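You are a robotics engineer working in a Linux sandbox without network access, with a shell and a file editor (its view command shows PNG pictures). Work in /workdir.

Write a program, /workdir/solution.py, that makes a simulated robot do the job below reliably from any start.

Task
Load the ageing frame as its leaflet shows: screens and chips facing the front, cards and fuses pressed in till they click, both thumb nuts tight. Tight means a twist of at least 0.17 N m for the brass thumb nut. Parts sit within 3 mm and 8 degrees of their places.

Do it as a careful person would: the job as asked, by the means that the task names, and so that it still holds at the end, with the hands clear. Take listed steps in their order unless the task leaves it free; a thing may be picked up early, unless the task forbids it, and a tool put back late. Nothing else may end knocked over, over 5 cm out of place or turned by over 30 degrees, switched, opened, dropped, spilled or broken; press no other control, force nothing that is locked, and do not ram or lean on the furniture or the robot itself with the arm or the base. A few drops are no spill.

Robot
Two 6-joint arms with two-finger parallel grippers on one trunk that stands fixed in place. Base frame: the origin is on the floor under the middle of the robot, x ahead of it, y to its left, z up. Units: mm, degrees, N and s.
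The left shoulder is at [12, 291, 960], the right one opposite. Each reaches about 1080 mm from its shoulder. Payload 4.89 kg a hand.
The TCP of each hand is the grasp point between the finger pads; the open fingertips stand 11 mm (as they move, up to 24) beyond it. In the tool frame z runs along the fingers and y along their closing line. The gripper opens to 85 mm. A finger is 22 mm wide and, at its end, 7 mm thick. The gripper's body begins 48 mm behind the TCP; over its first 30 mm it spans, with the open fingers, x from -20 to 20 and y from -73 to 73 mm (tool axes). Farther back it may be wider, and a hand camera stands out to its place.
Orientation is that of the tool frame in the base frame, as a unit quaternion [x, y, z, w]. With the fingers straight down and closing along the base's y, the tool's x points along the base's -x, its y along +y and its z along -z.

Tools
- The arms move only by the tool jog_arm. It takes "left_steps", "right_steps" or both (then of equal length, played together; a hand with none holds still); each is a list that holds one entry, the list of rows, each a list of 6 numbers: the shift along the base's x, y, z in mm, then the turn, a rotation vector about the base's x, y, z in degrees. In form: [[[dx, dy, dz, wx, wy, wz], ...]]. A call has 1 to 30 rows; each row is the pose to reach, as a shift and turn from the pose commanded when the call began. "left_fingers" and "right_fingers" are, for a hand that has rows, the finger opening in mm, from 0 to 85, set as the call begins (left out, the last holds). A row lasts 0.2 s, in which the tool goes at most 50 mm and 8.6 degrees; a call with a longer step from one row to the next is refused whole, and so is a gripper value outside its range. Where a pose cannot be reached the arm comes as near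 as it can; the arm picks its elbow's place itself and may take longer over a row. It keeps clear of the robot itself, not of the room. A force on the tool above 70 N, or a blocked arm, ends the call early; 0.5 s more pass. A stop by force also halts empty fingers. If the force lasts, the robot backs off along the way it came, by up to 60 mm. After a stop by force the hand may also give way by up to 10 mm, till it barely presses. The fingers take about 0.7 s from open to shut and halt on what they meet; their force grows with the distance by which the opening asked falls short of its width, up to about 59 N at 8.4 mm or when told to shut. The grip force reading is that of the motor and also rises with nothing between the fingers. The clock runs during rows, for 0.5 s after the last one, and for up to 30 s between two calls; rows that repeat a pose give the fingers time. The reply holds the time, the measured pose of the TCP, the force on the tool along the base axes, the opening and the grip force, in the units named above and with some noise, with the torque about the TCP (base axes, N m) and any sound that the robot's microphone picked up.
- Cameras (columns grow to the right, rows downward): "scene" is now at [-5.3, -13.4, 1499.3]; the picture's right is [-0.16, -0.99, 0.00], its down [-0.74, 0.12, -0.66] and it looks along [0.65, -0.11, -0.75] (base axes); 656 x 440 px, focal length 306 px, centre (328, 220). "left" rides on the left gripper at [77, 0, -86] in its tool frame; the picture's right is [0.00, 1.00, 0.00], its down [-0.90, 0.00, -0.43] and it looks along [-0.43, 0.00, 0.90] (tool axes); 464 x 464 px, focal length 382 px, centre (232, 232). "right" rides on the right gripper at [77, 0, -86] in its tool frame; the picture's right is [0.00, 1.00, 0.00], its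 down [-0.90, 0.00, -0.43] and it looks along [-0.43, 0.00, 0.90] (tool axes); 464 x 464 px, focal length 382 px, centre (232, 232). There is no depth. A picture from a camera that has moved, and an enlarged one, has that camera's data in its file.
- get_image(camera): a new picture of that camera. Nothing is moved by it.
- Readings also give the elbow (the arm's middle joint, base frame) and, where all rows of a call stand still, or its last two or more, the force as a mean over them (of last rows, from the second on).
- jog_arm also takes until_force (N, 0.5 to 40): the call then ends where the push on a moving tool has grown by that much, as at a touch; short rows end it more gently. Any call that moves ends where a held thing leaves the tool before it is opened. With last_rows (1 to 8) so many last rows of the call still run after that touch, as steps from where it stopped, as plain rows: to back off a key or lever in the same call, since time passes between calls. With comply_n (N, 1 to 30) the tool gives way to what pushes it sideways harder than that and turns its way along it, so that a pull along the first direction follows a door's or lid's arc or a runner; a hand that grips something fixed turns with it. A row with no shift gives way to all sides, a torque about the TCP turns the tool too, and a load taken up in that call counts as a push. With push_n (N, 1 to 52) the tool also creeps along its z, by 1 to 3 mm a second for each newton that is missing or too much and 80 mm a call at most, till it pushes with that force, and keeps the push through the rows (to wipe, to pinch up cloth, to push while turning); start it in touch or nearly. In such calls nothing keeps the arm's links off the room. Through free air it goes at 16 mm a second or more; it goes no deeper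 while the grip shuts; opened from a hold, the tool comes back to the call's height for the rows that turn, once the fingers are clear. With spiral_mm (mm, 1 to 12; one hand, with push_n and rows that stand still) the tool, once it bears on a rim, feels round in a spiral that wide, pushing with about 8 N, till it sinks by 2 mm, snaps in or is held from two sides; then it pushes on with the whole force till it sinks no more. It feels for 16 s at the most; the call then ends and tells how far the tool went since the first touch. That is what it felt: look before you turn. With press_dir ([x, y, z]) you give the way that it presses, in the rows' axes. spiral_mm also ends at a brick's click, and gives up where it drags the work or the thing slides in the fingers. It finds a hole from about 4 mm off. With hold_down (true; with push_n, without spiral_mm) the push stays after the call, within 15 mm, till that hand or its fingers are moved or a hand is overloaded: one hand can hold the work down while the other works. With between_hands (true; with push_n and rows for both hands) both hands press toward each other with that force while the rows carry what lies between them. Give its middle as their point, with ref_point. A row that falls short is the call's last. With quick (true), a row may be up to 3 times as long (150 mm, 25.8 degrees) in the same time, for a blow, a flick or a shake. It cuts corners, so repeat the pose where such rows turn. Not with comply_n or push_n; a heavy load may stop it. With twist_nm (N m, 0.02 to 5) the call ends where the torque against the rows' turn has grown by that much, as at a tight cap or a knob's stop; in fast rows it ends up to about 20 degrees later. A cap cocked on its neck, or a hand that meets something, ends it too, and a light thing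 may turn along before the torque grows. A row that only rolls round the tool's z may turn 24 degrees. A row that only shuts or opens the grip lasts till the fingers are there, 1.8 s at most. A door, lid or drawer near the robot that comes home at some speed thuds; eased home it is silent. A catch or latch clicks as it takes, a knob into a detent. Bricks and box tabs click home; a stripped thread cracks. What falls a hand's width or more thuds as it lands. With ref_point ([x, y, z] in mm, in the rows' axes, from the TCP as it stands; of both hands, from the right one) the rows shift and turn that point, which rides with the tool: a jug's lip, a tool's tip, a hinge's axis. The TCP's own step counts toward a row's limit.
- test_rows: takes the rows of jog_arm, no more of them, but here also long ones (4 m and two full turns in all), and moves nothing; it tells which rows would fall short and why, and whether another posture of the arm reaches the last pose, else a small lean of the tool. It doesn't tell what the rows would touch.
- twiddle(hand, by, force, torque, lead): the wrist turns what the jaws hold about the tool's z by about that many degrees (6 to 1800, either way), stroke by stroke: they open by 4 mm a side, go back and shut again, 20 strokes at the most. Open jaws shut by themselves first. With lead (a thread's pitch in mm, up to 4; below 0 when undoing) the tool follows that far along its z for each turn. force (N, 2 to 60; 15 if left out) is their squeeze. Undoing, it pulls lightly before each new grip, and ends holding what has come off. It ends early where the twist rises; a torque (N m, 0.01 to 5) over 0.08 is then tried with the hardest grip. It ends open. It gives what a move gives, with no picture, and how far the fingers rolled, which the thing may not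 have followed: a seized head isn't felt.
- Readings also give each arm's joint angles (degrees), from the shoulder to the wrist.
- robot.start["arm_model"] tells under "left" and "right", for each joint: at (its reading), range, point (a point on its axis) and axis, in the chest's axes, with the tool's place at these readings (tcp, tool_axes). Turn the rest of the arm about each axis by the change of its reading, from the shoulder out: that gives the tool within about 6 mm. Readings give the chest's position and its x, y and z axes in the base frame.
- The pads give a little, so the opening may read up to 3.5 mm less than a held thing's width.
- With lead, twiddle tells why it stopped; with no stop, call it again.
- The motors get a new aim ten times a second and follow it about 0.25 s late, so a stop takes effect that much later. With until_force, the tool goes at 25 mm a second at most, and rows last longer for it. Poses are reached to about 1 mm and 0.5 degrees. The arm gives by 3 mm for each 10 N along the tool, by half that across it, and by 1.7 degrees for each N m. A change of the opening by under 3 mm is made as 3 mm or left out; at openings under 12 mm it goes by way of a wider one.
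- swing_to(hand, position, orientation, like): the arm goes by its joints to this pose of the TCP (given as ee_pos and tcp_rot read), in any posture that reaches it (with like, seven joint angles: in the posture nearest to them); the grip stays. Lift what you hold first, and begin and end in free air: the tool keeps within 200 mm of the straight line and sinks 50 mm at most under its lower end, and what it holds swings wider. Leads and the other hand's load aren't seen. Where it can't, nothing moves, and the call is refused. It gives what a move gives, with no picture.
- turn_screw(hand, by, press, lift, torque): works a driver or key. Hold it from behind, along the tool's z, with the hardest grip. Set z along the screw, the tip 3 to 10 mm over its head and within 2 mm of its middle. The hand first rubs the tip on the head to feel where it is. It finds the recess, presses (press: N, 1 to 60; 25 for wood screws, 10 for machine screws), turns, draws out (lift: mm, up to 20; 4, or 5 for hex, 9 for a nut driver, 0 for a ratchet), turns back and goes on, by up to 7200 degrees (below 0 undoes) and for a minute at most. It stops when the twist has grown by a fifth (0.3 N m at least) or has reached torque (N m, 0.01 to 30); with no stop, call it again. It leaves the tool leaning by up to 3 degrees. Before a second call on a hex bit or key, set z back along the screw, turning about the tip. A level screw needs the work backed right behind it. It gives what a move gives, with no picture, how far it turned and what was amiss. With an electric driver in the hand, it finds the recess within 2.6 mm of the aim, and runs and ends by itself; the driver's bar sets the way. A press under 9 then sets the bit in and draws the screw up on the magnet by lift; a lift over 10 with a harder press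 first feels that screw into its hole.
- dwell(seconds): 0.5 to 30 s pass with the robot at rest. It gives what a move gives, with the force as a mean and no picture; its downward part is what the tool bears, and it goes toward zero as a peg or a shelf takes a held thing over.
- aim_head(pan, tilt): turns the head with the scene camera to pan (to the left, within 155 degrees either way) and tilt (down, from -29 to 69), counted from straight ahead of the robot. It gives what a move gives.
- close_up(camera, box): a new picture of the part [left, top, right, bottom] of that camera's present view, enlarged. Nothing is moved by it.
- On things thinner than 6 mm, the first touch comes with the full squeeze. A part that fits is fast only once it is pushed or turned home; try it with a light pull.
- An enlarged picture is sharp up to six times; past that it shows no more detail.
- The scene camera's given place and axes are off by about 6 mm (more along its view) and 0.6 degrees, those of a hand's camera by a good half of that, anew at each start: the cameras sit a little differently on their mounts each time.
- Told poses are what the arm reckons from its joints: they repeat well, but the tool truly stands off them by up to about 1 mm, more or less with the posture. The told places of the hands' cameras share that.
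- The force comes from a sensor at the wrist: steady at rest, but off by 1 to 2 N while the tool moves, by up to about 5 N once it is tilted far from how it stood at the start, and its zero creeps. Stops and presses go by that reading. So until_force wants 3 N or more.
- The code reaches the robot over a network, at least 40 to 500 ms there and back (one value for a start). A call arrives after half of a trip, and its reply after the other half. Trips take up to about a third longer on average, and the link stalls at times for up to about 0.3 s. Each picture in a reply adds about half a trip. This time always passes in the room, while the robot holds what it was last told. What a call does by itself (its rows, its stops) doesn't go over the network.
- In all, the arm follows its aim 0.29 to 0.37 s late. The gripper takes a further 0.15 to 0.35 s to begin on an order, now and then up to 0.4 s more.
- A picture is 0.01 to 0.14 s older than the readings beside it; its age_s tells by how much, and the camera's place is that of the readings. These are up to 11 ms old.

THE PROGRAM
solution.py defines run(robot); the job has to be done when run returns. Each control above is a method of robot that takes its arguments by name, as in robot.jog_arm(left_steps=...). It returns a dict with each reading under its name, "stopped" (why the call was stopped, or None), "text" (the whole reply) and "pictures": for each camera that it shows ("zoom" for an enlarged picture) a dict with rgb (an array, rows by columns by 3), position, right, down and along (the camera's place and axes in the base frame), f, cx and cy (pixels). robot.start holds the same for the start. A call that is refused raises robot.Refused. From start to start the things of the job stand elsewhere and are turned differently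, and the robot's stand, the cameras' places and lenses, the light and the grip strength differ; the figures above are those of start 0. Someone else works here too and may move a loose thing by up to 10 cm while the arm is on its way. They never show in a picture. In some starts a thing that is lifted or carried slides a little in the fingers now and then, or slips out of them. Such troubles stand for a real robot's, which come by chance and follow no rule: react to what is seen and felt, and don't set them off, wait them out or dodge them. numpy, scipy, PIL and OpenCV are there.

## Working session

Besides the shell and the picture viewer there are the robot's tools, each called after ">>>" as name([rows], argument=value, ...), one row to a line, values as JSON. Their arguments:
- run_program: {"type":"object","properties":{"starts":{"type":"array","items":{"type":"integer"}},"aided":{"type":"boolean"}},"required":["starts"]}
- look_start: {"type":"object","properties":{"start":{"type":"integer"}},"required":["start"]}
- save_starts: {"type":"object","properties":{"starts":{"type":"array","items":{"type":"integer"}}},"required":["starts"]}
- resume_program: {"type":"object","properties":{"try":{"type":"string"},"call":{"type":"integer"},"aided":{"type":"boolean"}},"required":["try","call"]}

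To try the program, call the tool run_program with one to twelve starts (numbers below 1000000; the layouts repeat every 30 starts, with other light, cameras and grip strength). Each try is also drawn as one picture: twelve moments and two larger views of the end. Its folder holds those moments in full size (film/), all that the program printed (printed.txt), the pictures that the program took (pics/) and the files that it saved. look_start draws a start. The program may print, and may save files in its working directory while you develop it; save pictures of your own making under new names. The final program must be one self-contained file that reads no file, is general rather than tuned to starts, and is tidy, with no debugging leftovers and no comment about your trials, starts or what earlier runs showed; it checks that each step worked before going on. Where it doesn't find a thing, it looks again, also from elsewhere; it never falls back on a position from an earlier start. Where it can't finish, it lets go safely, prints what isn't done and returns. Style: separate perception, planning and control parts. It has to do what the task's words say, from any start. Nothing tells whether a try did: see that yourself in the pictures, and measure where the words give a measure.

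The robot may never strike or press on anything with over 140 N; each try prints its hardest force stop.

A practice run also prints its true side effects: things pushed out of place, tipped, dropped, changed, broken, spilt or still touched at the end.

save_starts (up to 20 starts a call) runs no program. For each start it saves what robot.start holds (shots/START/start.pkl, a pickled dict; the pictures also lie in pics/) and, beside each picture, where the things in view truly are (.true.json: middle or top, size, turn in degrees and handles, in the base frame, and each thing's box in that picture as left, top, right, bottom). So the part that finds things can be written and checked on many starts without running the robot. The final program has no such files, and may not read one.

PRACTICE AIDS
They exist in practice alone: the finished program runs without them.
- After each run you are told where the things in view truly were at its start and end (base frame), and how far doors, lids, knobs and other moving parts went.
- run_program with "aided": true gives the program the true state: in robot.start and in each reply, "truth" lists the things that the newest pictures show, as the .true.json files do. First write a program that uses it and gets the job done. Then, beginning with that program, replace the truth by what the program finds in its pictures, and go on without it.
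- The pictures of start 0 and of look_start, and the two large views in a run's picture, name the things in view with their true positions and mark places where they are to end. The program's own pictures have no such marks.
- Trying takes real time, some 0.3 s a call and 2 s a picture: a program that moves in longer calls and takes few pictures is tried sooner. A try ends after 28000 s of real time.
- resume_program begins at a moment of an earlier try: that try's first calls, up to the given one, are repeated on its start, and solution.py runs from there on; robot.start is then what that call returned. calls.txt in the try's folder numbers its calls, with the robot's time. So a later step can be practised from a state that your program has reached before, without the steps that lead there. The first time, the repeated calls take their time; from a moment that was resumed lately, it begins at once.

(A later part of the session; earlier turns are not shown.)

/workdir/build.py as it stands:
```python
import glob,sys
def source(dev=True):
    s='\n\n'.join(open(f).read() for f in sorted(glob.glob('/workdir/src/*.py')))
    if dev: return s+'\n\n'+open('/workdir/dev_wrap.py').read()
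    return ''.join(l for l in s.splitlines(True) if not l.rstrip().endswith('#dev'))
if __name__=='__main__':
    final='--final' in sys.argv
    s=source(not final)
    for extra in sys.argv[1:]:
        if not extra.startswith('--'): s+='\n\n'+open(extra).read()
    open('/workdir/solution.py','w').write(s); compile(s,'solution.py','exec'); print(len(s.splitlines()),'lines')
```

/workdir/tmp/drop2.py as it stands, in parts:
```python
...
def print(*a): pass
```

```bash
cd /workdir; ls runs | tail -8; cat lg.sh; wc -l runs/035*/log.txt; Q=1 ./lg.sh 35:127 0 100000 170 | tail -60
```

```text
033_start126
033_start127
033_start128
033_start129
033_start130
034_start126
035_start127
036_start123
#!/bin/bash
# lg.sh run:start from to [width]: the log between two calls; Q=1 leaves out the robot's calls
r=${1%%:*}; s=${1##*:}; [ "$r" = "$1" ] && s='*'
awk -v a=$2 -v b=$3 '{n=substr($1,2)+0; if ($1 ~ /^\[/ && n>=a && n<=b) print}' /workdir/runs/$(printf %03d $r)_start$s/log.txt | ( [ -n "$Q" ] && grep -v '\]  *> ' || cat ) | sed 's/jog_arm //; s/\(right\|left\)_fingers/f/; s/\.00\b//g; s/  */ /g; s/press_dir:(0, 0, -1)//' | cut -c1-${4:-200}
139 runs/035_start127/log.txt
[1035 2924s] MISHAP display 1 the fingers didn't get hold of it
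[1039 2946s] any pose display [-59.] [0.17] (0)
[1039 2946s] any pose display [93. 23. 30. 86.] [0.74 0.52 0.54 0.79] (1, 1, 1, 1)
[1039 2946s] any pose display [] [] ()
[1039 2946s] any pose display [ 86. 92. 93. 92. -38. 94. 92.] [0.79 0.73 0.78 0.77 0.23 0.81 0.8 ] (1, 1, 1, 1, 1, 1, 1)
[1039 2946s] study display 2 [-90.8 -48. 0.16 -64.77 12.4 -15.36] 0.81 256 (([-0.6 -1.4 0.2], 156, 66, (768, 795)))
[1041 2958s] any pose display [183.] [0.79] (1)
[1041 2958s] any pose display [ 181. 174. -66. -152.] [0.79 0.79 0.27 0.18] (1, 1, 0, 1)
[1041 2958s] any pose display [] [] ()
[1041 2958s] any pose display [174. 164. 183. 181. 64. 182. 172.] [0.79 0.82 0.79 0.79 0.66 0.79 0.78] (1, 1, 1, 1, 0, 1, 1)
[1041 2958s] any pose display [181. 181. 178. 177. 177. 178. 177.] [0.79 0.79 0.79 0.79 0.78 0.79 0.79] (1, 1, 1, 1, 1, 1, 1)
[1041 2958s] study display 3 [-91.81 -48.33 1.73 -65.68 12.6 -15.77] 0.79 502 (([ 0.1 -0.2 0.2], 156, 67, (768, 795)))
[1044 2977s] any pose display [231.] [0.81] (1)
[1044 2977s] any pose display [ 228. 222. 39. -168.] [0.8 0.81 0.48 0.2 ] (1, 1, 1, 1)
[1044 2977s] any pose display [] [] ()
[1044 2977s] study display 4 [-91.73 -48.22 1.49 -65.28 12.39 -15.93] 0.81 617 (([ 0.1 -0.2 0.2], 156, 66, (768, 795)))
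[1044 2977s] MOVE display 1 seat right ((2, 0, 38), 0, 0, 5.50, , ) 0.48 from [-239.22 -103.11 -23.93 1.92 0.01 -0.02]
[1046 3012s] inspect display 0 [-239.5 -104.39 -23.89 0.43 -0.2 0.16] moved [-1.1 -0.71 0.04 -1.2 0.91 0.18] 0.90 145
[1048 3017s] settle [-0.7 0.24 -0.07 -0.11 -0.21 -0.37]
[1049 3018s] settle [-0.2 0.14 -0.17 -0.03 0. 0.14]
[1052 3024s] take -0.73 2 [ 0.09 0.19 -0.73] [ 0.02 -0.01 -0.14]
[1056 3031s] as taken [ 0.01 -0. 0.02 0.08 -0.02 -0. -0.02 0. -0.04 -0.06] 0.92 92 45.31
[1056 3031s] slid [-0.03 0. 0.24 0.06 -0.09 0.01 -0.03 0. -0.01 0. ] 0.94 92 46.69
[1056 3031s] in hand [ 0.01 -0. 0.02 0.08 -0.02 -0. -0.02 0. -0.04 -0.06] 0.92 92 truth (([-0.6 -0. -0.8], 90, 0, (815, 875)))
[1057 3036s] settle [-0.45 -0.09 -1.07 0.06 0.23 -0.28]
[1058 3037s] settle [-0.15 -0.39 -0.57 -0.07 -0.09 -0.02]
[1059 3039s] settle [ 0.25 -0.59 0.43 -0.28 -0. -0.02]
[1059 3039s] above [ 59.22 -20.58 47.58 0.2 0.2 0.02]
[1061 3046s] contact [ 59.6 -20.4 6.48 0.24 0.1 0.02]
[1063 3046s] as taken [-0.02 -0. 0.01 -0.14 -0.05 -0.09 0.14 0. -0.11 -0.03] 0.95 79 40.27
[1063 3046s] slid [-0.23 -0. 0.07 -0.17 -0.48 -0.06 0.14 0. -0.04 0. ] 0.95 79 40.79
[1063 3046s] in hand [-0.02 -0. 0.01 -0.14 -0.05 -0.09 0.14 0. -0.11 -0.03] 0.95 79 truth (([-0.3 0.4 -0.8], 90, 0, (774, 834)))
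[1063 3046s] lies at [ 0.23 0.73 0.47 0.3 -0.24 0.11]
[1067 3055s] seated [ 60.33 -20.04 6.36 0.19 -0.99 0.09] 0.96 ()
[1067 3055s] DONE display 1 4
[1072 3089s] found display [-103.92 6.47 30. ] -44.86 0.21 score 0.64 0.15
[1072 3089s] found display [-103.57 0.15 30. ] -45.12 0.12 score 0.54 0.18
[1072 3089s] found display [-266.09 -38.16 30.16] -44.82 0.70 score 0.82 0.89
[1072 3089s] found display [-265.94 -72.16 30.11] -44.68 0.36 score 0.85 0.82
[1076 3100s] any pose display [37.] [0.9] (1)
[1076 3100s] any pose display [] [] ()
[1076 3100s] study display 2 [-239.72 -35.16 -24.3 1.77 0.21 0.34] 0.90 70 (([-0.2 -0.6 0. ], 90, 2, (744, 804)))
[1080 3110s] any pose display [42.] [0.99] (1)
[1080 3110s] study display 2 [-239.71 -69.86 -24.99 0.58 0.16 0.17] 0.99 70 (([-0.8 -1.2 0.7], 90, 1, (744, 804)))
[1080 3110s] trace display [-92.46 12.41 12. ]
[1084 3119s] any pose display [-37.] [0.07] (0)
[1084 3119s] any pose display [124. 52. 112. 21.] [0.83 0.6 0.81 0.58] (1, 1, 1, 1)
[1084 3119s] any pose display [] [] ()
[1084 3119s] study display 2 [-90.81 -48.2 0.68 -65.19 12.62 -15.19] 0.83 293 (([-0.7 -1.2 0.2], 156, 66, (768, 795)))
[1086 3129s] any pose display [223.] [0.79] (1)
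[1086 3129s] any pose display [ 221. 217. 195. -82. -157.] [0.79 0.8 0.77 0.24 0.19] (1, 1, 1, 0, 1)
[1086 3129s] any pose display [] [] ()
[1086 3129s] any pose display [213. 210. 221. 221. 38. 221. 211.] [0.79 0.81 0.79 0.79 0.55 0.79 0.79] (1, 1, 1, 1, 1, 1, 1)
[1086 3129s] any pose display [220. 221. 217. 217. 218. 217. 215.] [0.79 0.79 0.79 0.8 0.81 0.79 0.79] (1, 1, 1, 1, 1, 1, 1)
[1086 3129s] study display 3 [-91.6 -48.15 1.36 -65.62 12.31 -15.87] 0.79 539 (([ 0.1 -0.5 0.1], 156, 67, (768, 795)))
[1089 3150s] any pose display [274.] [0.83] (1)
[1089 3150s] any pose display [ 270. 268. 24. -180.] [0.83 0.83 0.43 0.2 ] (1, 1, 1, 1)
[1089 3150s] any pose display [] [] ()
[1089 3150s] study display 4 [-91.53 -48.07 1.14 -65.29 12.18 -15.95] 0.83 654 (([ 0.1 -0.6 0.1], 156, 66, (768, 795)))
[1089 3150s] FAILED display 2 no part for display 2 was found within reach
```

```bash
cd /workdir; cat src/76_trip.py
```

```text
class Trip:
    """Carries out one move: takes the part, brings it to its target and leaves it there."""

    TIGHT = 0.25
    FUSE_CREEP = 0.6
    RETRY_SHIFTS = ((0, 0), (0.7, 0), (0, 0), (0, 0.9), (0, -0.9), (-0.9, 0))

    def __init__(self, station, move):
        self.station, self.bench, self.planner = station, station.bench, station.planner
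        self.thing, self.kind, self.arm, self.grip = move.thing, move.thing.kind, move.arm, move.grip
        self.target, self.seat, self.makeshift = move.target, move.seat, move.makeshift
        self.camera = station.cameras[self.arm]
        self.held, self.sure = None, True

    def run(self):
        self.station.call_up(self.arm)
        self.sight()
        origin = self.thing.pose
        try:
            self.take()
            if self.seat and self.set_in():
                self.let_go()
                self.confirm()
            elif self.seat or not self.put_down(self.target):
                self.put_down(origin)
                self.fail("it didn't go in")
        finally:
            if self.held is not None:
                self.abandon()

    def fail(self, reason):
        self.thing.failed.append(self.grip)
        raise Mishap(reason)

    def go_to_sighting(self, pose):
        place, opening = self.planner.sighting(self.arm, pose @ self.grip.pose, self.kind)
        return self.station.travel(self.arm, place, opening or self.grip.opening)

    def sight(self):
        """Looks at the part from near its grip, and makes sure that the grip still suits."""
        if not self.go_to_sighting(self.thing.pose):
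            self.fail("there is no way to it")
        if not self.station.inspect(self.camera, self.thing):
            raise Mishap("it doesn't lie as it was last seen")
        pose = raised(self.thing.pose, 0.4 * self.grip.by_touch)
        if self.planner.holding_cost(self.arm, self.grip, pose, self.planner.obstacles(self.thing)) == np.inf:
            raise Mishap("the grip doesn't suit")

    def take(self):
        arm, grip, thing = self.arm, self.grip, self.thing
        tool = thing.pose @ grip.pose
        if not self.station.travel(arm, over(tool, 30), grip.opening):
            self.fail("there is no way to it")
        arm.settle(over(tool, 30))
        thing.views = []
        for height, stride in ((6, 4.0), (-2.5 * grip.by_touch, 1.0)):
            if arm.feel(over(arm.pose, over(tool, height)[2, 3] - arm.pose[2, 3]), 4, stride):
                break
        short = arm.pose[2, 3] - tool[2, 3]
        gripped = short < 1.5 and grip.least_width < arm.set_fingers(0) < grip.width + 2.0
        slack = inverse(arm.pose) @ tool
        log('take', short, arm.width, slack[:3, 3], rotvec_of(slack))  #dev
        if not gripped:
            self.let_go()
            thing.doubtful = True
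            self.fail("the fingers didn't get hold of it")
        self.held = nudge(np.r_[slack[:3, 3], rotvec_of(slack)] * (1, 0, 1, 0, 1, 0)) @ inverse(grip.pose)
        self.lift(14)

    @property
    def part(self):
        """The held part's pose."""
        return self.arm.pose @ self.held

    def height_over(self, pose):
        return self.part[2, 3] - pose[2, 3]

    def lift(self, height):
        self.arm.ease()
        self.arm.move(raised(self.arm.pose, height), 4)
        self.check_hold()

    def check_hold(self):
        if self.arm.width < self.grip.least_width:
            self.thing.pose = self.part
            self.bench.lose(self.thing)
            self.held = None
            self.arm.ease()
            self.arm.move(raised(self.arm.pose, 40), 10, self.grip.opening)
            raise Mishap("it slipped out of the fingers")

    def hover_height(self, pose, entry):
        """The least height over a pose at which the hand and the part have room to move sideways."""
        solids = hand_solids(self.arm.width) + carried(self.held, self.kind.bulk)
        obstacles = self.bench.obstacles([self.thing])
        for height in entry + np.arange(8, 60, 6):
            if clearance(carried(raised(pose, height) @ inverse(self.held), solids), obstacles) >= 6.0:
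                return height
        return entry + 8

    def bring(self, pose, height):
        """Carries the part to a height over a pose. Tells whether it arrived."""
        tool = raised(pose, height) @ inverse(self.held)
        arrived = (length(step_between(self.arm.pose, tool)) < 6
                   or self.station.travel(self.arm, tool, stride=35, load=carried(self.held, self.kind.bulk),
                                          but=[self.thing]))
        self.check_hold()
        return arrived

    def look_in_hand(self):
        """Measures how the part sits in the fingers, or finds that this isn't sure. Gives the hand's picture."""
        arm, thing = self.arm, self.thing
        thing.pose = self.part
        points = surroundings(thing, 14)
        views = [self.camera.look(points), self.station.scene.look(points, 1.3)]
        fit = held_pose(views, self.kind, arm.pose, self.held, self.grip.width, self.bench.obstacles([thing]))
        log('in hand', fit.values, fit.support, fit.count, 'truth', truth_off(self.station, thing))  #dev
        self.sure = fit.support > 0.55 or fit.count < 20
        if fit.support > 0.55:
            thing.pose, self.held = fit.pose, inverse(arm.pose) @ fit.pose
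        return views[0]

    def approach(self, pose, entry, strict=False):
        """Lines the part up over a pose and lowers it till it touches. Tells whether it got there.

        If strict, it only does so when it is sure how the part sits in the fingers.
        """
        arm, bench = self.arm, self.bench
        hover = self.hover_height(pose, entry)
        if not self.bring(pose, hover):
            return False
        view = self.look_in_hand()
        if strict and not self.sure:
            return False
        if self.kind is FUSE or self.kind in CARDS:
            frame = frame_as_seen(view, bench.frame, [each for thing in bench.things for each in thing.solids()])
            log('frame as seen', frame.values, frame.support, frame.count)  #dev
            if frame.support > 0.7 and frame.count > 40:
                pose = frame.pose @ inverse(bench.frame) @ pose
        arm.settle(raised(pose, hover) @ inverse(self.held))
        log('above', show(self.station, self.part))  #dev
        for height, stride in ((entry + 2.5, 3.0), (-3.0, 1.0)):
            if arm.feel(raised(arm.pose, height - self.height_over(pose)), 4, stride):
                break
        log('contact', show(self.station, self.part))  #dev
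        self.check_hold()
        return True

    def back_out(self, pose, entry):
        self.lift(max(self.hover_height(pose, entry) - self.height_over(pose), 3.0))

    def lies_at(self, pose, height):
        """Whether a new look shows the held part in line with a pose, and no higher over it than this."""
        self.look_in_hand()
        off = step_between(pose, self.part)
        log('lies at', off)  #dev
        return self.sure and length(off[:2]) < 2.5 and -2.5 < off[2] < height and length(off[3:]) < 6.0

    @property
    def clicked(self):
        return self.station.link.clicked

    def set_in(self):
        """Brings the part home in its seat. Tells whether it went in.

        Under the hard push that a fuse needs the hand creeps away from the shoulder, so it starts a little short.
        """
        drive = self.push_in if self.seat.clicks else self.screw_down if self.kind is NUT else self.slip_in
        inward = -turn(Z * self.arm.chain.bearing(self.target[:3, 3]))[:3, :2]
        self.station.link.clicked = False
        for aside in np.add(self.RETRY_SHIFTS, (self.FUSE_CREEP * (self.kind is FUSE), 0)):
            aim = shift(*inward @ aside) @ self.target
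            if self.approach(aim, self.seat.entry, strict=True) and drive(self.target, self.seat.entry):
                return True
            self.back_out(self.target, self.seat.entry)
        return False

    def push_in(self, pose, entry):
        """Pushes a card or a fuse into its socket. Tells whether it is in, with or without its click."""
        arm = self.arm
        for force, highest in ((12, entry + 3.0), (26, entry + 0.3), (40, entry)):
            if not self.clicked and self.height_over(pose) < highest:
                arm.shove(force, self.height_over(pose))
                log('push', force, show(self.station, self.part))  #dev
        arm.ease()
        log('eased', show(self.station, self.part))  #dev
        self.check_hold()
        return self.clicked or (self.height_over(pose) < entry - 2.5 and self.lies_at(pose, entry - 2.5))

    def find_opening(self, pose, entry):
        """If the part bears on the rim of its hole or slot: pushes lightly, and then feels round for it."""
        for options in ({}, {"spiral_mm": 2.5}):
            if entry - 2.5 < self.height_over(pose) < entry + 3.0:
                self.arm.press(10, **options)
                self.arm.ease()
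                log('opening', options, show(self.station, self.part))  #dev
                self.check_hold()

    def slip_in(self, pose, entry):
        """Lets a part down onto its pins or into its slot. Tells whether it is down."""
        self.find_opening(pose, entry)
        if self.height_over(pose) > 1.5:
            self.arm.feel(raised(self.arm.pose, -3 - self.height_over(pose)), 8, 1.0)
            log('deeper', show(self.station, self.part))  #dev
            self.check_hold()
        return self.lies_at(pose, min(entry - 2.5, 5.5))

    def screw_down(self, pose, entry):
        """Runs a nut down its stud. Tells whether it is tight; if it isn't, it is in the fingers again."""
        arm = self.arm
        self.find_opening(pose, entry)
        height = self.height_over(pose)
        if height > entry - 2.5:
            return False
        for _ in range(6):
            reply = arm.twiddle(1800, self.TIGHT, THREAD_PITCH)
            height = max(height - THREAD_PITCH * reply["fingers rolled"] / 360, 0.0)
            log('twiddle', reply['stopped'], height, show(self.station, self.part))  #dev
            if "torque asked for" in (reply["stopped"] or "") and height < 2.5:
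                return True
            if self.height_over(pose) > height + 1.5:
                arm.feel(raised(arm.pose, height - self.height_over(pose)), 5, 2.0)
        for _ in range(4):
            arm.twiddle(-1800, 2 * self.TIGHT, -THREAD_PITCH)
            if arm.width < self.grip.width + 2.5:
                return False
        self.let_go()
        raise Trouble("a thumb nut neither tightens nor comes off")

    def put_down(self, pose):
        """Leaves the part at a rest, or where it came from. Tells whether it did."""
        thing, kind = self.thing, self.kind
        entry = HOLDER_DEPTHS[kind] if stands_in_holder(kind, pose) and not self.makeshift else 0.0
        for _ in range(3):
            if self.approach(pose, max(entry, 4.0)) and (not entry or self.slip_in(pose, entry) or not self.sure):
                thing.pose = self.bench.settled(kind, self.part, thing)
                as_planned = self.sure and self.height_over(pose) < 1.5 and not self.makeshift
                thing.doubtful = not as_planned or thing.lies and (kind is not FUSE or self.seat is not None)
                thing.failed, thing.cramped = thing.failed if self.seat else [], False
                self.let_go()
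                return True
            self.back_out(pose, entry)
        return False

    def abandon(self):
        """Sets the part down on whatever is under it."""
        self.arm.ease()
        self.arm.feel(raised(self.arm.pose, self.bench.height - 2 - self.part[2, 3]), 5, 3.0)
        self.thing.pose, self.thing.doubtful = self.part, True
        self.let_go()

    def let_go(self):
        self.arm.ease()
        self.arm.set_fingers(self.grip.opening)
        self.held = None
        self.arm.move(over(self.arm.pose, 25), 6)

    def press_home(self):
        """Presses on the part's top with the shut fingers till it clicks. Tells whether it is home."""
        arm, pose = self.arm, self.thing.pose @ shift(z=self.kind.height)
        grip = self.planner.press_grip(arm, self.thing, pose)
        if grip is None or not self.station.travel(arm, raised(pose, 20) @ grip.pose, 0):
            return False
        arm.settle(raised(pose, 15) @ grip.pose)
        home = (self.target @ shift(z=self.kind.height) @ grip.pose)[2, 3]
        if arm.feel(raised(arm.pose, home - 2 - arm.pose[2, 3]), 5, 1.5):
            for force in (26, 40, 40):
                if not self.clicked and arm.pose[2, 3] < home + self.seat.entry:
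                    arm.shove(force, 5.0)
            arm.ease()
        proud = arm.pose[2, 3] - home
        log('pressed home', self.clicked, proud)  #dev
        arm.move(raised(arm.pose, 25), 6)
        return self.clicked or abs(proud) < 1.0

    def confirm(self):
        """Looks whether the part sits in its seat, and presses it home if it hasn't clicked yet."""
        thing = self.thing
        thing.pose = self.target
        self.go_to_sighting(self.target)
        fit = self.station.check_seat(self.camera, thing)
        off = step_between(self.target, fit.pose)
        log('seated', show(self.station, fit.pose), fit.support, truth_near(self.station, thing))  #dev
        unclicked = self.seat.clicks and not self.clicked
        if fit.support < (0.72 if unclicked else 0.6):
            self.bench.lose(thing)
            raise Mishap("it isn't in its seat")
        thing.pose = fit.pose
        if not (sits_at(raised(self.target, off[2]), fit.pose) and self.press_home() if unclicked
                else sits_at(self.target, fit.pose)):
            self.fail("it doesn't sit right")
        thing.pose, thing.fitted, self.seat.thing = self.target, True, thing
```

```bash
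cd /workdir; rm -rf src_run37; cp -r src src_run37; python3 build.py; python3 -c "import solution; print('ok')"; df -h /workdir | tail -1
```

```text
2673 lines
ok
/dev/vda        252G  9.4G   72G  12% /
```

>>> run_program(starts=[131,132,133,134,135,136,137,138,139,140,141,154], aided=true)

```text
start 131: the program ran to its end; ended at 1819 s after 619 calls; force stops 0; side effects: none; picture: runs/037_start131/film.png
truly, at the start (base frame, mm): brown module cradle middle [523.0, -51.0, 766.0], turned -40.0 degrees; burn-in display middle [423.0, -191.0, 774.0], turned -45.0 degrees; brown module cradle middle [560.0, -26.0, 766.0], turned -47.0 degrees; burn-in display middle [447.0, -167.0, 774.0], turned -45.0 degrees; brown module cradle middle [601.0, -6.0, 766.0], turned -42.0 degrees; burn-in display middle [471.0, -143.0, 774.0], turned -45.0 degrees; brown module cradle middle [611.0, 68.0, 766.0], turned -25.0 degrees; burn-in display middle [495.0, -119.0, 774.0], turned -45.0 degrees; red clamp bar middle [785.0, -148.0, 744.0], turned 124.0 degrees; purple blade fuse middle [708.0, -508.0, 746.0], turned -152.0 degrees; green driver card middle [848.0, -394.0, 766.0], turned -45.0 degrees; purple blade fuse middle [752.0, -472.0, 755.0], turned -45.0 degrees; green driver card middle [872.0, -370.0, 766.0], turned -45.0 degrees; purple blade fuse middle [752.0, -443.0, 745.0], turned 115.0 degrees; green driver card middle [920.0, -322.0, 766.0], turned -45.0 degrees; purple blade fuse middle [800.0, -424.0, 755.0], turned -45.0 degrees
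truly, at the end (base frame, mm): brown module cradle middle [621.0, -223.0, 794.0], turned -45.0 degrees; burn-in display middle [718.0, -320.0, 804.0], turned -45.0 degrees; brown module cradle middle [683.0, -353.0, 794.0], turned -45.0 degrees; burn-in display middle [621.0, -224.0, 804.0], turned -45.0 degrees; brown module cradle middle [587.0, -256.0, 794.0], turned -45.0 degrees; burn-in display middle [684.0, -354.0, 804.0], turned -45.0 degrees; brown module cradle middle [718.0, -319.0, 794.0], turned -45.0 degrees; burn-in display middle [587.0, -257.0, 804.0], turned -45.0 degrees; red clamp bar middle [729.0, -211.0, 817.0], turned 135.0 degrees; purple blade fuse middle [741.0, -280.0, 779.0], turned 135.0 degrees; green driver card middle [706.0, -189.0, 790.0], turned -45.0 degrees; purple blade fuse middle [678.0, -217.0, 779.0], turned -45.0 degrees; green driver card middle [738.0, -220.0, 790.0], turned -45.0 degrees; purple blade fuse middle [772.0, -311.0, 779.0], turned 135.0 degrees; green driver card middle [800.0, -282.0, 790.0], turned -45.0 degrees; purple blade fuse middle [709.0, -248.0, 779.0], turned -45.0 degrees
The frame is loaded.

start 132: the program ran to its end; ended at 1549 s after 630 calls; force stops 0; side effects: none; picture: runs/037_start132/film.png
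truly, at the start (base frame, mm): brown module cradle middle [532.0, 13.0, 766.0], turned -49.0 degrees; burn-in display middle [423.0, -120.0, 774.0], turned -45.0 degrees; brown module cradle middle [556.0, 52.0, 766.0], turned -49.0 degrees; burn-in display middle [447.0, -96.0, 774.0], turned -45.0 degrees; brown module cradle middle [622.0, 63.0, 766.0], turned -41.0 degrees; burn-in display middle [471.0, -72.0, 774.0], turned -45.0 degrees; brown module cradle middle [693.0, 197.0, 766.0], turned 32.0 degrees; burn-in display middle [495.0, -48.0, 774.0], turned -45.0 degrees; red clamp bar middle [783.0, -86.0, 744.0], turned -53.0 degrees; purple blade fuse middle [728.0, -425.0, 755.0], turned -45.0 degrees; green driver card middle [848.0, -323.0, 766.0], turned -45.0 degrees; purple blade fuse middle [752.0, -401.0, 755.0], turned -45.0 degrees; green driver card middle [872.0, -299.0, 766.0], turned -45.0 degrees; purple blade fuse middle [776.0, -377.0, 755.0], turned -45.0 degrees; green driver card middle [920.0, -251.0, 766.0], turned -45.0 degrees; purple blade fuse middle [800.0, -353.0, 755.0], turned -45.0 degrees
truly, at the end (base frame, mm): brown module cradle middle [683.0, -282.0, 794.0], turned -45.0 degrees; burn-in display middle [718.0, -249.0, 804.0], turned -45.0 degrees; brown module cradle middle [587.0, -186.0, 794.0], turned -45.0 degrees; burn-in display middle [622.0, -153.0, 804.0], turned -45.0 degrees; brown module cradle middle [621.0, -152.0, 794.0], turned -45.0 degrees; burn-in display middle [684.0, -282.0, 804.0], turned -45.0 degrees; brown module cradle middle [717.0, -249.0, 794.0], turned -45.0 degrees; burn-in display middle [587.0, -186.0, 804.0], turned -45.0 degrees; red clamp bar middle [729.0, -141.0, 817.0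], turned -45.0 degrees; purple blade fuse middle [678.0, -147.0, 779.0], turned -45.0 degrees; green driver card middle [706.0, -118.0, 790.0], turned -45.0 degrees; purple blade fuse middle [709.0, -178.0, 779.0], turned -45.0 degrees; green driver card middle [800.0, -212.0, 790.0], turned -45.0 degrees; purple blade fuse middle [741.0, -209.0, 779.0], turned -45.0 degrees; green driver card middle [769.0, -180.0, 790.0], turned -45.0 degrees; purple blade fuse middle [772.0, -240.0, 779.0], turned -45.0 degrees
fuse 4: it doesn't sit right
fuse 4: it didn't go in
The frame is loaded.

start 133: the program ran to its end; ended at 1618 s after 611 calls; force stops 0; side effects: none; picture: runs/037_start133/film.png
truly, at the start (base frame, mm): brown module cradle middle [547.0, 47.0, 766.0], turned -37.0 degrees; burn-in display middle [458.0, -85.0, 774.0], turned -45.0 degrees; brown module cradle middle [617.0, 111.0, 766.0], turned -76.0 degrees; burn-in display middle [482.0, -61.0, 774.0], turned -45.0 degrees; brown module cradle middle [801.0, 250.0, 766.0], turned -131.0 degrees; burn-in display middle [506.0, -37.0, 774.0], turned -45.0 degrees; brown module cradle middle [704.0, 242.0, 766.0], turned 58.0 degrees; burn-in display middle [530.0, -13.0, 774.0], turned -45.0 degrees; red clamp bar middle [825.0, -72.0, 744.0], turned -50.0 degrees; purple blade fuse middle [767.0, -370.0, 747.0], turned 133.0 degrees; green driver card middle [883.0, -288.0, 766.0], turned -45.0 degrees; purple blade fuse middle [787.0, -366.0, 755.0], turned -45.0 degrees; green driver card middle [907.0, -264.0, 766.0], turned -45.0 degrees; purple blade fuse middle [811.0, -342.0, 755.0], turned -45.0 degrees; green driver card middle [955.0, -216.0, 766.0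], turned -45.0 degrees; purple blade fuse middle [835.0, -318.0, 755.0], turned -45.0 degrees
truly, at the end (base frame, mm): brown module cradle middle [719.0, -247.0, 794.0], turned -45.0 degrees; burn-in display middle [753.0, -213.0, 804.0], turned -45.0 degrees; brown module cradle middle [753.0, -213.0, 794.0], turned -45.0 degrees; burn-in display middle [624.0, -151.0, 804.0], turned -45.0 degrees; brown module cradle middle [623.0, -151.0, 794.0], turned -45.0 degrees; burn-in display middle [656.0, -117.0, 804.0], turned -45.0 degrees; brown module cradle middle [657.0, -116.0, 794.0], turned -45.0 degrees; burn-in display middle [719.0, -247.0, 804.0], turned -45.0 degrees; red clamp bar middle [764.0, -105.0, 817.0], turned -45.0 degrees; purple blade fuse middle [807.0, -205.0, 780.0], turned 135.0 degrees; green driver card middle [742.0, -83.0, 790.0], turned -45.0 degrees; purple blade fuse middle [714.0, -111.0, 779.0], turned -45.0 degrees; green driver card middle [773.0, -114.0, 790.0], turned -45.0 degrees; purple blade fuse middle [745.0, -142.0, 779.0], turned -45.0 degrees; green driver card middle [804.0, -145.0, 790.0], turned -45.0 degrees; purple blade fuse middle [776.0, -173.0, 779.0], turned -45.0 degrees
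display 2: it didn't go in
The frame is loaded.

start 134: the program ran to its end; ended at 1287 s after 506 calls; force stops 0; side effects: none; picture: runs/037_start134/film.png
truly, at the start (base frame, mm): brown module cradle middle [520.0, 83.0, 766.0], turned -51.0 degrees; burn-in display middle [423.0, -50.0, 774.0], turned -45.0 degrees; brown module cradle middle [570.0, 103.0, 766.0], turned -53.0 degrees; burn-in display middle [447.0, -25.0, 774.0], turned -45.0 degrees; brown module cradle middle [618.0, 155.0, 766.0], turned -44.0 degrees; burn-in display middle [471.0, -1.0, 774.0], turned -45.0 degrees; brown module cradle middle [647.0, 193.0, 766.0], turned 145.0 degrees; burn-in display middle [495.0, 23.0, 774.0], turned -45.0 degrees; red clamp bar middle [791.0, 2.0, 744.0], turned -48.0 degrees; purple blade fuse middle [728.0, -354.0, 755.0], turned -45.0 degrees; green driver card middle [848.0, -253.0, 766.0], turned -45.0 degrees; purple blade fuse middle [752.0, -330.0, 755.0], turned -45.0 degrees; green driver card middle [872.0, -229.0, 766.0], turned -45.0 degrees; purple blade fuse middle [776.0, -306.0, 755.0], turned -45.0 degrees; green driver card middle [920.0, -181.0, 766.0], turned -45.0 degrees; purple blade fuse middle [800.0, -282.0, 755.0], turned -45.0 degrees
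truly, at the end (base frame, mm): brown module cradle middle [588.0, -115.0, 794.0], turned -45.0 degrees; burn-in display middle [718.0, -177.0, 804.0], turned -45.0 degrees; brown module cradle middle [621.0, -81.0, 794.0], turned -45.0 degrees; burn-in display middle [622.0, -82.0, 804.0], turned -45.0 degrees; brown module cradle middle [718.0, -177.0, 794.0], turned -45.0 degrees; burn-in display middle [684.0, -212.0, 804.0], turned -45.0 degrees; brown module cradle middle [684.0, -211.0, 794.0], turned -45.0 degrees; burn-in display middle [588.0, -115.0, 804.0], turned -45.0 degrees; red clamp bar middle [729.0, -70.0, 817.0], turned -45.0 degrees; purple blade fuse middle [678.0, -76.0, 779.0], turned -45.0 degrees; green driver card middle [737.0, -79.0, 790.0], turned -45.0 degrees; purple blade fuse middle [709.0, -107.0, 779.0], turned -45.0 degrees; green driver card middle [769.0, -110.0, 790.0], turned -45.0 degrees; purple blade fuse middle [740.0, -138.0, 779.0], turned -45.0 degrees; green driver card middle [706.0, -48.0, 790.0], turned -45.0 degrees; purple blade fuse middle [772.0, -169.0, 779.0], turned -45.0 degrees
The frame is loaded.

start 135: the program ran to its end; ended at 1507 s after 574 calls; force stops 0; side effects: none; picture: runs/037_start135/film.png
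truly, at the start (base frame, mm): brown module cradle middle [512.0, 31.0, 766.0], turned -44.0 degrees; burn-in display middle [387.0, -85.0, 774.0], turned -45.0 degrees; brown module cradle middle [530.0, 75.0, 766.0], turned -46.0 degrees; burn-in display middle [411.0, -61.0, 774.0], turned -45.0 degrees; brown module cradle middle [559.0, 135.0, 766.0], turned -42.0 degrees; burn-in display middle [436.0, -37.0, 774.0], turned -45.0 degrees; brown module cradle middle [652.0, 257.0, 766.0], turned 77.0 degrees; burn-in display middle [460.0, -13.0, 774.0], turned -45.0 degrees; red clamp bar middle [792.0, -44.0, 744.0], turned -48.0 degrees; purple blade fuse middle [692.0, -390.0, 755.0], turned -45.0 degrees; green driver card middle [812.0, -288.0, 766.0], turned -45.0 degrees; purple blade fuse middle [716.0, -366.0, 755.0], turned -45.0 degrees; green driver card middle [836.0, -264.0, 766.0], turned -45.0 degrees; purple blade fuse middle [732.0, -321.0, 745.0], turned -98.0 degrees; green driver card middle [885.0, -216.0, 766.0], turned -45.0 degrees; purple blade fuse middle [764.0, -317.0, 755.0], turned -45.0 degrees
truly, at the end (base frame, mm): brown module cradle middle [552.0, -151.0, 794.0], turned -45.0 degrees; burn-in display middle [682.0, -214.0, 804.0], turned -45.0 degrees; brown module cradle middle [648.0, -247.0, 794.0], turned -45.0 degrees; burn-in display middle [587.0, -117.0, 804.0], turned -45.0 degrees; brown module cradle middle [586.0, -116.0, 794.0], turned -45.0 degrees; burn-in display middle [649.0, -247.0, 804.0], turned -45.0 degrees; brown module cradle middle [682.0, -213.0, 794.0], turned -45.0 degrees; burn-in display middle [553.0, -151.0, 804.0], turned -45.0 degrees; red clamp bar middle [694.0, -106.0, 817.0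], turned -45.0 degrees; purple blade fuse middle [643.0, -111.0, 779.0], turned -45.0 degrees; green driver card middle [671.0, -83.0, 790.0], turned -45.0 degrees; purple blade fuse middle [674.0, -142.0, 779.0], turned -45.0 degrees; green driver card middle [702.0, -114.0, 790.0], turned -45.0 degrees; purple blade fuse middle [736.0, -204.0, 779.0], turned 135.0 degrees; green driver card middle [733.0, -145.0, 790.0], turned -45.0 degrees; purple blade fuse middle [705.0, -173.0, 779.0], turned -45.0 degrees
fuse 4: the grip doesn't suit
thumb nut 2: the fingers didn't get hold of it
The frame is loaded.

start 136: the program ran to its end; ended at 1499 s after 521 calls; force stops 0; side effects: none; picture: runs/037_start136/film.png
truly, at the start (base frame, mm): brown module cradle middle [557.0, 107.0, 766.0], turned -40.0 degrees; burn-in display middle [458.0, -14.0, 774.0], turned -45.0 degrees; brown module cradle middle [589.0, 143.0, 766.0], turned -52.0 degrees; burn-in display middle [482.0, 10.0, 774.0], turned -45.0 degrees; brown module cradle middle [618.0, 214.0, 766.0], turned 133.0 degrees; burn-in display middle [506.0, 34.0, 774.0], turned -45.0 degrees; brown module cradle middle [675.0, 240.0, 766.0], turned -46.0 degrees; burn-in display middle [530.0, 58.0, 774.0], turned -45.0 degrees; red clamp bar middle [838.0, 41.0, 744.0], turned -44.0 degrees; purple blade fuse middle [763.0, -319.0, 755.0], turned -45.0 degrees; green driver card middle [883.0, -217.0, 766.0], turned -45.0 degrees; purple blade fuse middle [711.0, -288.0, 743.0], turned -136.0 degrees; green driver card middle [907.0, -193.0, 766.0], turned -45.0 degrees; purple blade fuse middle [811.0, -271.0, 755.0], turned -45.0 degrees; green driver card middle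 [955.0, -145.0, 766.0], turned -45.0 degrees; purple blade fuse middle [835.0, -247.0, 755.0], turned -45.0 degrees
truly, at the end (base frame, mm): brown module cradle middle [622.0, -80.0, 794.0], turned -45.0 degrees; burn-in display middle [753.0, -142.0, 804.0], turned -45.0 degrees; brown module cradle middle [657.0, -45.0, 794.0], turned -45.0 degrees; burn-in display middle [657.0, -46.0, 804.0], turned -45.0 degrees; brown module cradle middle [719.0, -175.0, 794.0], turned -45.0 degrees; burn-in display middle [719.0, -176.0, 804.0], turned -45.0 degrees; brown module cradle middle [753.0, -142.0, 794.0], turned -45.0 degrees; burn-in display middle [622.0, -81.0, 804.0], turned -45.0 degrees; red clamp bar middle [764.0, -34.0, 817.0], turned -45.0 degrees; purple blade fuse middle [713.0, -40.0, 779.0], turned -45.0 degrees; green driver card middle [773.0, -43.0, 790.0], turned -45.0 degrees; purple blade fuse middle [807.0, -134.0, 779.0], turned 135.0 degrees; green driver card middle [742.0, -12.0, 790.0], turned -45.0 degrees; purple blade fuse middle [745.0, -72.0, 779.0], turned -45.0 degrees; green driver card middle [804.0, -74.0, 790.0], turned -45.0 degrees; purple blade fuse middle [776.0, -103.0, 779.0], turned -45.0 degrees
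driver card 4: the grip doesn't suit
The frame is loaded.

start 137: the program ran to its end; ended at 1315 s after 486 calls; force stops 0; side effects: none; picture: runs/037_start137/film.png
truly, at the start (base frame, mm): brown module cradle middle [554.0, 66.0, 766.0], turned -46.0 degrees; burn-in display middle [423.0, -50.0, 774.0], turned -45.0 degrees; brown module cradle middle [565.0, 129.0, 766.0], turned -44.0 degrees; burn-in display middle [447.0, -25.0, 774.0], turned -45.0 degrees; brown module cradle middle [636.0, 131.0, 766.0], turned -60.0 degrees; burn-in display middle [471.0, -1.0, 774.0], turned -45.0 degrees; brown module cradle middle [714.0, 300.0, 766.0], turned 42.0 degrees; burn-in display middle [495.0, 23.0, 774.0], turned -45.0 degrees; red clamp bar middle [797.0, -24.0, 744.0], turned -44.0 degrees; purple blade fuse middle [728.0, -354.0, 755.0], turned -45.0 degrees; green driver card middle [848.0, -253.0, 766.0], turned -45.0 degrees; purple blade fuse middle [752.0, -330.0, 755.0], turned -45.0 degrees; green driver card middle [872.0, -229.0, 766.0], turned -45.0 degrees; purple blade fuse middle [776.0, -306.0, 755.0], turned -45.0 degrees; green driver card middle [920.0, -181.0, 766.0], turned -45.0 degrees; purple blade fuse middle [800.0, -282.0, 755.0], turned -45.0 degrees
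truly, at the end (base frame, mm): brown module cradle middle [621.0, -81.0, 794.0], turned -45.0 degrees; burn-in display middle [718.0, -177.0, 804.0], turned -45.0 degrees; brown module cradle middle [717.0, -177.0, 794.0], turned -45.0 degrees; burn-in display middle [622.0, -81.0, 804.0], turned -45.0 degrees; brown module cradle middle [684.0, -211.0, 794.0], turned -45.0 degrees; burn-in display middle [684.0, -212.0, 804.0], turned -45.0 degrees; brown module cradle middle [587.0, -115.0, 794.0], turned -45.0 degrees; burn-in display middle [588.0, -116.0, 804.0], turned -45.0 degrees; red clamp bar middle [729.0, -70.0, 817.0], turned -45.0 degrees; purple blade fuse middle [678.0, -76.0, 779.0], turned -45.0 degrees; green driver card middle [737.0, -79.0, 790.0], turned -45.0 degrees; purple blade fuse middle [709.0, -107.0, 779.0], turned -45.0 degrees; green driver card middle [769.0, -110.0, 790.0], turned -45.0 degrees; purple blade fuse middle [741.0, -138.0, 779.0], turned -45.0 degrees; green driver card middle [706.0, -48.0, 790.0], turned -45.0 degrees; purple blade fuse middle [772.0, -169.0, 779.0], turned -45.0 degrees
The frame is loaded.

start 138: the program ran to its end; ended at 1275 s after 513 calls; force stops 0; side effects: none; picture: runs/037_start138/film.png
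truly, at the start (base frame, mm): brown module cradle middle [555.0, -22.0, 766.0], turned -36.0 degrees; burn-in display middle [458.0, -156.0, 774.0], turned -45.0 degrees; brown module cradle middle [601.0, 4.0, 766.0], turned -46.0 degrees; burn-in display middle [482.0, -132.0, 774.0], turned -45.0 degrees; brown module cradle middle [636.0, 38.0, 766.0], turned -36.0 degrees; burn-in display middle [506.0, -108.0, 774.0], turned -45.0 degrees; brown module cradle middle [679.0, 146.0, 766.0], turned -161.0 degrees; burn-in display middle [530.0, -83.0, 774.0], turned -45.0 degrees; red clamp bar middle [818.0, -97.0, 744.0], turned 133.0 degrees; purple blade fuse middle [763.0, -460.0, 755.0], turned -45.0 degrees; green driver card middle [883.0, -359.0, 766.0], turned -45.0 degrees; purple blade fuse middle [787.0, -436.0, 755.0], turned -45.0 degrees; green driver card middle [907.0, -335.0, 766.0], turned -45.0 degrees; purple blade fuse middle [811.0, -412.0, 755.0], turned -45.0 degrees; green driver card middle [955.0, -287.0, 766.0], turned -45.0 degrees; purple blade fuse middle [835.0, -388.0, 755.0], turned -45.0 degrees
truly, at the end (base frame, mm): brown module cradle middle [623.0, -221.0, 794.0], turned -45.0 degrees; burn-in display middle [753.0, -284.0, 804.0], turned -45.0 degrees; brown module cradle middle [657.0, -187.0, 794.0], turned -45.0 degrees; burn-in display middle [657.0, -187.0, 804.0], turned -45.0 degrees; brown module cradle middle [753.0, -283.0, 794.0], turned -45.0 degrees; burn-in display middle [719.0, -318.0, 804.0], turned -45.0 degrees; brown module cradle middle [719.0, -318.0, 794.0], turned -45.0 degrees; burn-in display middle [623.0, -221.0, 804.0], turned -45.0 degrees; red clamp bar middle [764.0, -176.0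, 817.0], turned 135.0 degrees; purple blade fuse middle [714.0, -182.0, 779.0], turned -45.0 degrees; green driver card middle [742.0, -154.0, 790.0], turned -45.0 degrees; purple blade fuse middle [745.0, -213.0, 779.0], turned -45.0 degrees; green driver card middle [773.0, -185.0, 790.0], turned -45.0 degrees; purple blade fuse middle [776.0, -244.0, 779.0], turned -45.0 degrees; green driver card middle [804.0, -216.0, 790.0], turned -45.0 degrees; purple blade fuse middle [807.0, -275.0, 779.0], turned -45.0 degrees
thumb nut 2: it slipped out of the fingers
The frame is loaded.

start 139: the program ran to its end; ended at 1509 s after 552 calls; force stops 0; side effects: none; picture: runs/037_start139/film.png
truly, at the start (base frame, mm): brown module cradle middle [566.0, 110.0, 766.0], turned -43.0 degrees; burn-in display middle [458.0, -14.0, 774.0], turned -45.0 degrees; brown module cradle middle [602.0, 134.0, 766.0], turned -49.0 degrees; burn-in display middle [482.0, 10.0, 774.0], turned -45.0 degrees; brown module cradle middle [635.0, 202.0, 766.0], turned -33.0 degrees; burn-in display middle [506.0, 34.0, 774.0], turned -45.0 degrees; brown module cradle middle [771.0, 133.0, 766.0], turned 132.0 degrees; burn-in display middle [530.0, 58.0, 774.0], turned -45.0 degrees; red clamp bar middle [831.0, 9.0, 744.0], turned -47.0 degrees; purple blade fuse middle [763.0, -319.0, 755.0], turned -45.0 degrees; green driver card middle [883.0, -217.0, 766.0], turned -45.0 degrees; purple blade fuse middle [746.0, -340.0, 745.0], turned -106.0 degrees; green driver card middle [907.0, -193.0, 766.0], turned -45.0 degrees; purple blade fuse middle [771.0, -275.0, 743.0], turned 42.0 degrees; green driver card middle [955.0, -145.0, 766.0], turned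 -45.0 degrees; purple blade fuse middle [835.0, -247.0, 755.0], turned -45.0 degrees
truly, at the end (base frame, mm): brown module cradle middle [623.0, -80.0, 794.0], turned -45.0 degrees; burn-in display middle [753.0, -143.0, 804.0], turned -45.0 degrees; brown module cradle middle [657.0, -46.0, 794.0], turned -45.0 degrees; burn-in display middle [657.0, -46.0, 804.0], turned -45.0 degrees; brown module cradle middle [753.0, -142.0, 794.0], turned -45.0 degrees; burn-in display middle [719.0, -176.0, 804.0], turned -45.0 degrees; brown module cradle middle [719.0, -176.0, 794.0], turned -45.0 degrees; burn-in display middle [625.0, -80.0, 804.0], turned -45.0 degrees; red clamp bar middle [765.0, -35.0, 817.0], turned -45.0 degrees; purple blade fuse middle [714.0, -41.0, 779.0], turned -45.0 degrees; green driver card middle [773.0, -43.0, 790.0], turned -45.0 degrees; purple blade fuse middle [807.0, -134.0, 779.0], turned 135.0 degrees; green driver card middle [742.0, -12.0, 790.0], turned -45.0 degrees; purple blade fuse middle [776.0, -103.0, 779.0], turned 135.0 degrees; green driver card middle [804.0, -74.0, 790.0], turned -46.0 degrees; purple blade fuse middle [745.0, -72.0, 779.0], turned -45.0 degrees
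The frame is loaded.

start 140: the program ran to its end; ended at 1384 s after 553 calls; force stops 0; side effects: none; picture: runs/037_start140/film.png
truly, at the start (base frame, mm): brown module cradle middle [496.0, 29.0, 766.0], turned -51.0 degrees; burn-in display middle [387.0, -85.0, 774.0], turned -45.0 degrees; brown module cradle middle [523.0, 79.0, 766.0], turned -44.0 degrees; burn-in display middle [411.0, -61.0, 774.0], turned -45.0 degrees; brown module cradle middle [572.0, 91.0, 766.0], turned -43.0 degrees; burn-in display middle [436.0, -37.0, 774.0], turned -45.0 degrees; brown module cradle middle [630.0, 238.0, 766.0], turned -129.0 degrees; burn-in display middle [460.0, -13.0, 774.0], turned -45.0 degrees; red clamp bar middle [755.0, -44.0, 744.0], turned -32.0 degrees; purple blade fuse middle [692.0, -390.0, 755.0], turned -45.0 degrees; green driver card middle [812.0, -288.0, 766.0], turned -45.0 degrees; purple blade fuse middle [718.0, -443.0, 743.0], turned 58.0 degrees; green driver card middle [836.0, -264.0, 766.0], turned -45.0 degrees; purple blade fuse middle [740.0, -342.0, 755.0], turned -45.0 degrees; green driver card middle [885.0, -216.0, 766.0], turned -45.0 degrees; purple blade fuse middle [764.0, -317.0, 755.0], turned -45.0 degrees
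truly, at the end (base frame, mm): brown module cradle middle [553.0, -150.0, 794.0], turned -45.0 degrees; burn-in display middle [682.0, -213.0, 804.0], turned -45.0 degrees; brown module cradle middle [682.0, -213.0, 794.0], turned -45.0 degrees; burn-in display middle [587.0, -117.0, 804.0], turned -45.0 degrees; brown module cradle middle [648.0, -246.0, 794.0], turned -45.0 degrees; burn-in display middle [649.0, -247.0, 804.0], turned -45.0 degrees; brown module cradle middle [586.0, -116.0, 794.0], turned -45.0 degrees; burn-in display middle [553.0, -152.0, 804.0], turned -45.0 degrees; red clamp bar middle [695.0, -106.0, 817.0], turned -45.0 degrees; purple blade fuse middle [643.0, -111.0, 779.0], turned -45.0 degrees; green driver card middle [671.0, -83.0, 790.0], turned -45.0 degrees; purple blade fuse middle [736.0, -205.0, 779.0], turned 135.0 degrees; green driver card middle [733.0, -145.0, 790.0], turned -45.0 degrees; purple blade fuse middle [674.0, -142.0, 779.0], turned -45.0 degrees; green driver card middle [764.0, -176.0, 790.0], turned -45.0 degrees; purple blade fuse middle [705.0, -173.0, 779.0], turned -45.0 degrees
thumb nut 1: it doesn't lie as it was last seen
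The frame is loaded.

start 141: the program ran to its end; ended at 1434 s after 561 calls; force stops 0; side effects: none; picture: runs/037_start141/film.png
truly, at the start (base frame, mm): brown module cradle middle [638.0, 51.0, 766.0], turned -47.0 degrees; burn-in display middle [529.0, -85.0, 774.0], turned -45.0 degrees; brown module cradle middle [679.0, 82.0, 766.0], turned -46.0 degrees; burn-in display middle [553.0, -61.0, 774.0], turned -45.0 degrees; brown module cradle middle [720.0, 107.0, 766.0], turned -42.0 degrees; burn-in display middle [577.0, -37.0, 774.0], turned -45.0 degrees; brown module cradle middle [742.0, 146.0, 766.0], turned -47.0 degrees; burn-in display middle [601.0, -13.0, 774.0], turned -45.0 degrees; red clamp bar middle [896.0, -61.0, 744.0], turned -48.0 degrees; purple blade fuse middle [834.0, -390.0, 755.0], turned -45.0 degrees; green driver card middle [954.0, -288.0, 766.0], turned -45.0 degrees; purple blade fuse middle [858.0, -366.0, 755.0], turned -45.0 degrees; green driver card middle [978.0, -264.0, 766.0], turned -45.0 degrees; purple blade fuse middle [882.0, -342.0, 755.0], turned -45.0 degrees; green driver card middle [1026.0, -216.0, 766.0], turned -45.0 degrees; purple blade fuse middle [906.0, -318.0, 755.0], turned -45.0 degrees
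truly, at the end (base frame, mm): brown module cradle middle [790.0, -247.0, 794.0], turned -45.0 degrees; burn-in display middle [824.0, -213.0, 804.0], turned -45.0 degrees; brown module cradle middle [727.0, -116.0, 794.0], turned -45.0 degrees; burn-in display middle [728.0, -117.0, 804.0], turned -45.0 degrees; brown module cradle middle [824.0, -213.0, 794.0], turned -45.0 degrees; burn-in display middle [791.0, -246.0, 804.0], turned -45.0 degrees; brown module cradle middle [693.0, -151.0, 794.0], turned -45.0 degrees; burn-in display middle [694.0, -151.0, 804.0], turned -45.0 degrees; red clamp bar middle [835.0, -105.0, 817.0], turned -45.0 degrees; purple blade fuse middle [784.0, -111.0, 779.0], turned -45.0 degrees; green driver card middle [812.0, -83.0, 790.0], turned -45.0 degrees; purple blade fuse middle [815.0, -143.0, 779.0], turned -45.0 degrees; green driver card middle [844.0, -114.0, 790.0], turned -45.0 degrees; purple blade fuse middle [846.0, -173.0, 779.0], turned -45.0 degrees; green driver card middle [875.0, -145.0, 790.0], turned -45.0 degrees; purple blade fuse middle [878.0, -205.0, 779.0], turned -45.0 degrees
driver card 3: it doesn't lie as it was last seen
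driver card 4: it doesn't lie as it was last seen
The frame is loaded.

start 154: the program ran to its end; ended at 1428 s after 574 calls; force stops 0; side effects: none; picture: runs/037_start154/film.png
truly, at the start (base frame, mm): brown module cradle middle [370.0, 8.0, 766.0], turned -133.0 degrees; burn-in display middle [352.0, -120.0, 774.0], turned -45.0 degrees; brown module cradle middle [509.0, 42.0, 766.0], turned -29.0 degrees; burn-in display middle [376.0, -96.0, 774.0], turned -45.0 degrees; brown module cradle middle [632.0, -46.0, 766.0], turned -47.0 degrees; burn-in display middle [400.0, -72.0, 774.0], turned -45.0 degrees; brown module cradle middle [562.0, 156.0, 766.0], turned -2.0 degrees; burn-in display middle [424.0, -48.0, 774.0], turned -45.0 degrees; red clamp bar middle [739.0, -75.0, 744.0], turned -45.0 degrees; purple blade fuse middle [634.0, -437.0, 744.0], turned 125.0 degrees; green driver card middle [777.0, -323.0, 766.0], turned -45.0 degrees; purple blade fuse middle [681.0, -401.0, 755.0], turned -45.0 degrees; green driver card middle [801.0, -299.0, 766.0], turned -45.0 degrees; purple blade fuse middle [705.0, -377.0, 755.0], turned -45.0 degrees; green driver card middle [849.0, -251.0, 766.0], turned -45.0 degrees; purple blade fuse middle [729.0, -353.0, 755.0], turned -45.0 degrees
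truly, at the end (base frame, mm): brown module cradle middle [613.0, -282.0, 794.0], turned -45.0 degrees; burn-in display middle [648.0, -248.0, 804.0], turned -45.0 degrees; brown module cradle middle [551.0, -152.0, 794.0], turned -45.0 degrees; burn-in display middle [552.0, -152.0, 804.0], turned -45.0 degrees; brown module cradle middle [517.0, -186.0, 794.0], turned -45.0 degrees; burn-in display middle [613.0, -282.0, 804.0], turned -45.0 degrees; brown module cradle middle [647.0, -248.0, 794.0], turned -45.0 degrees; burn-in display middle [517.0, -186.0, 804.0], turned -45.0 degrees; red clamp bar middle [658.0, -141.0, 817.0], turned -45.0 degrees; purple blade fuse middle [701.0, -240.0, 779.0], turned 135.0 degrees; green driver card middle [636.0, -118.0, 790.0], turned -45.0 degrees; purple blade fuse middle [608.0, -147.0, 779.0], turned -45.0 degrees; green driver card middle [698.0, -180.0, 790.0], turned -45.0 degrees; purple blade fuse middle [639.0, -178.0, 779.0], turned -45.0 degrees; green driver card middle [729.0, -212.0, 790.0], turned -45.0 degrees; purple blade fuse middle [670.0, -209.0, 779.0], turned -45.0 degrees
The frame is loaded.
```

```bash
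cd /workdir
for d in runs/037_*; do echo "$d snaps $(grep -c snap $d/log.txt) tight $(grep -c 'twiddle the twist at the wrist rose to the torque asked' $d/log.txt) done $(grep -c DONE $d/log.txt)"; done; ls runs/037_start133; cat runs/037_start133/printed.txt | tail -5
```

```text
runs/037_start131 snaps 9 tight 2 done 0
runs/037_start132 snaps 9 tight 2 done 0
runs/037_start133 snaps 9 tight 2 done 0
runs/037_start134 snaps 9 tight 2 done 0
runs/037_start135 snaps 9 tight 2 done 0
runs/037_start136 snaps 9 tight 2 done 0
runs/037_start137 snaps 9 tight 2 done 0
runs/037_start138 snaps 9 tight 2 done 0
runs/037_start139 snaps 9 tight 2 done 0
runs/037_start140 snaps 9 tight 2 done 0
runs/037_start141 snaps 9 tight 2 done 0
runs/037_start154 snaps 9 tight 2 done 0
calls.txt
film
film.png
log.txt
pics
printed.txt
replies.pkl
solution.py
states.pkl
display 2: it didn't go in
The frame is loaded.
```

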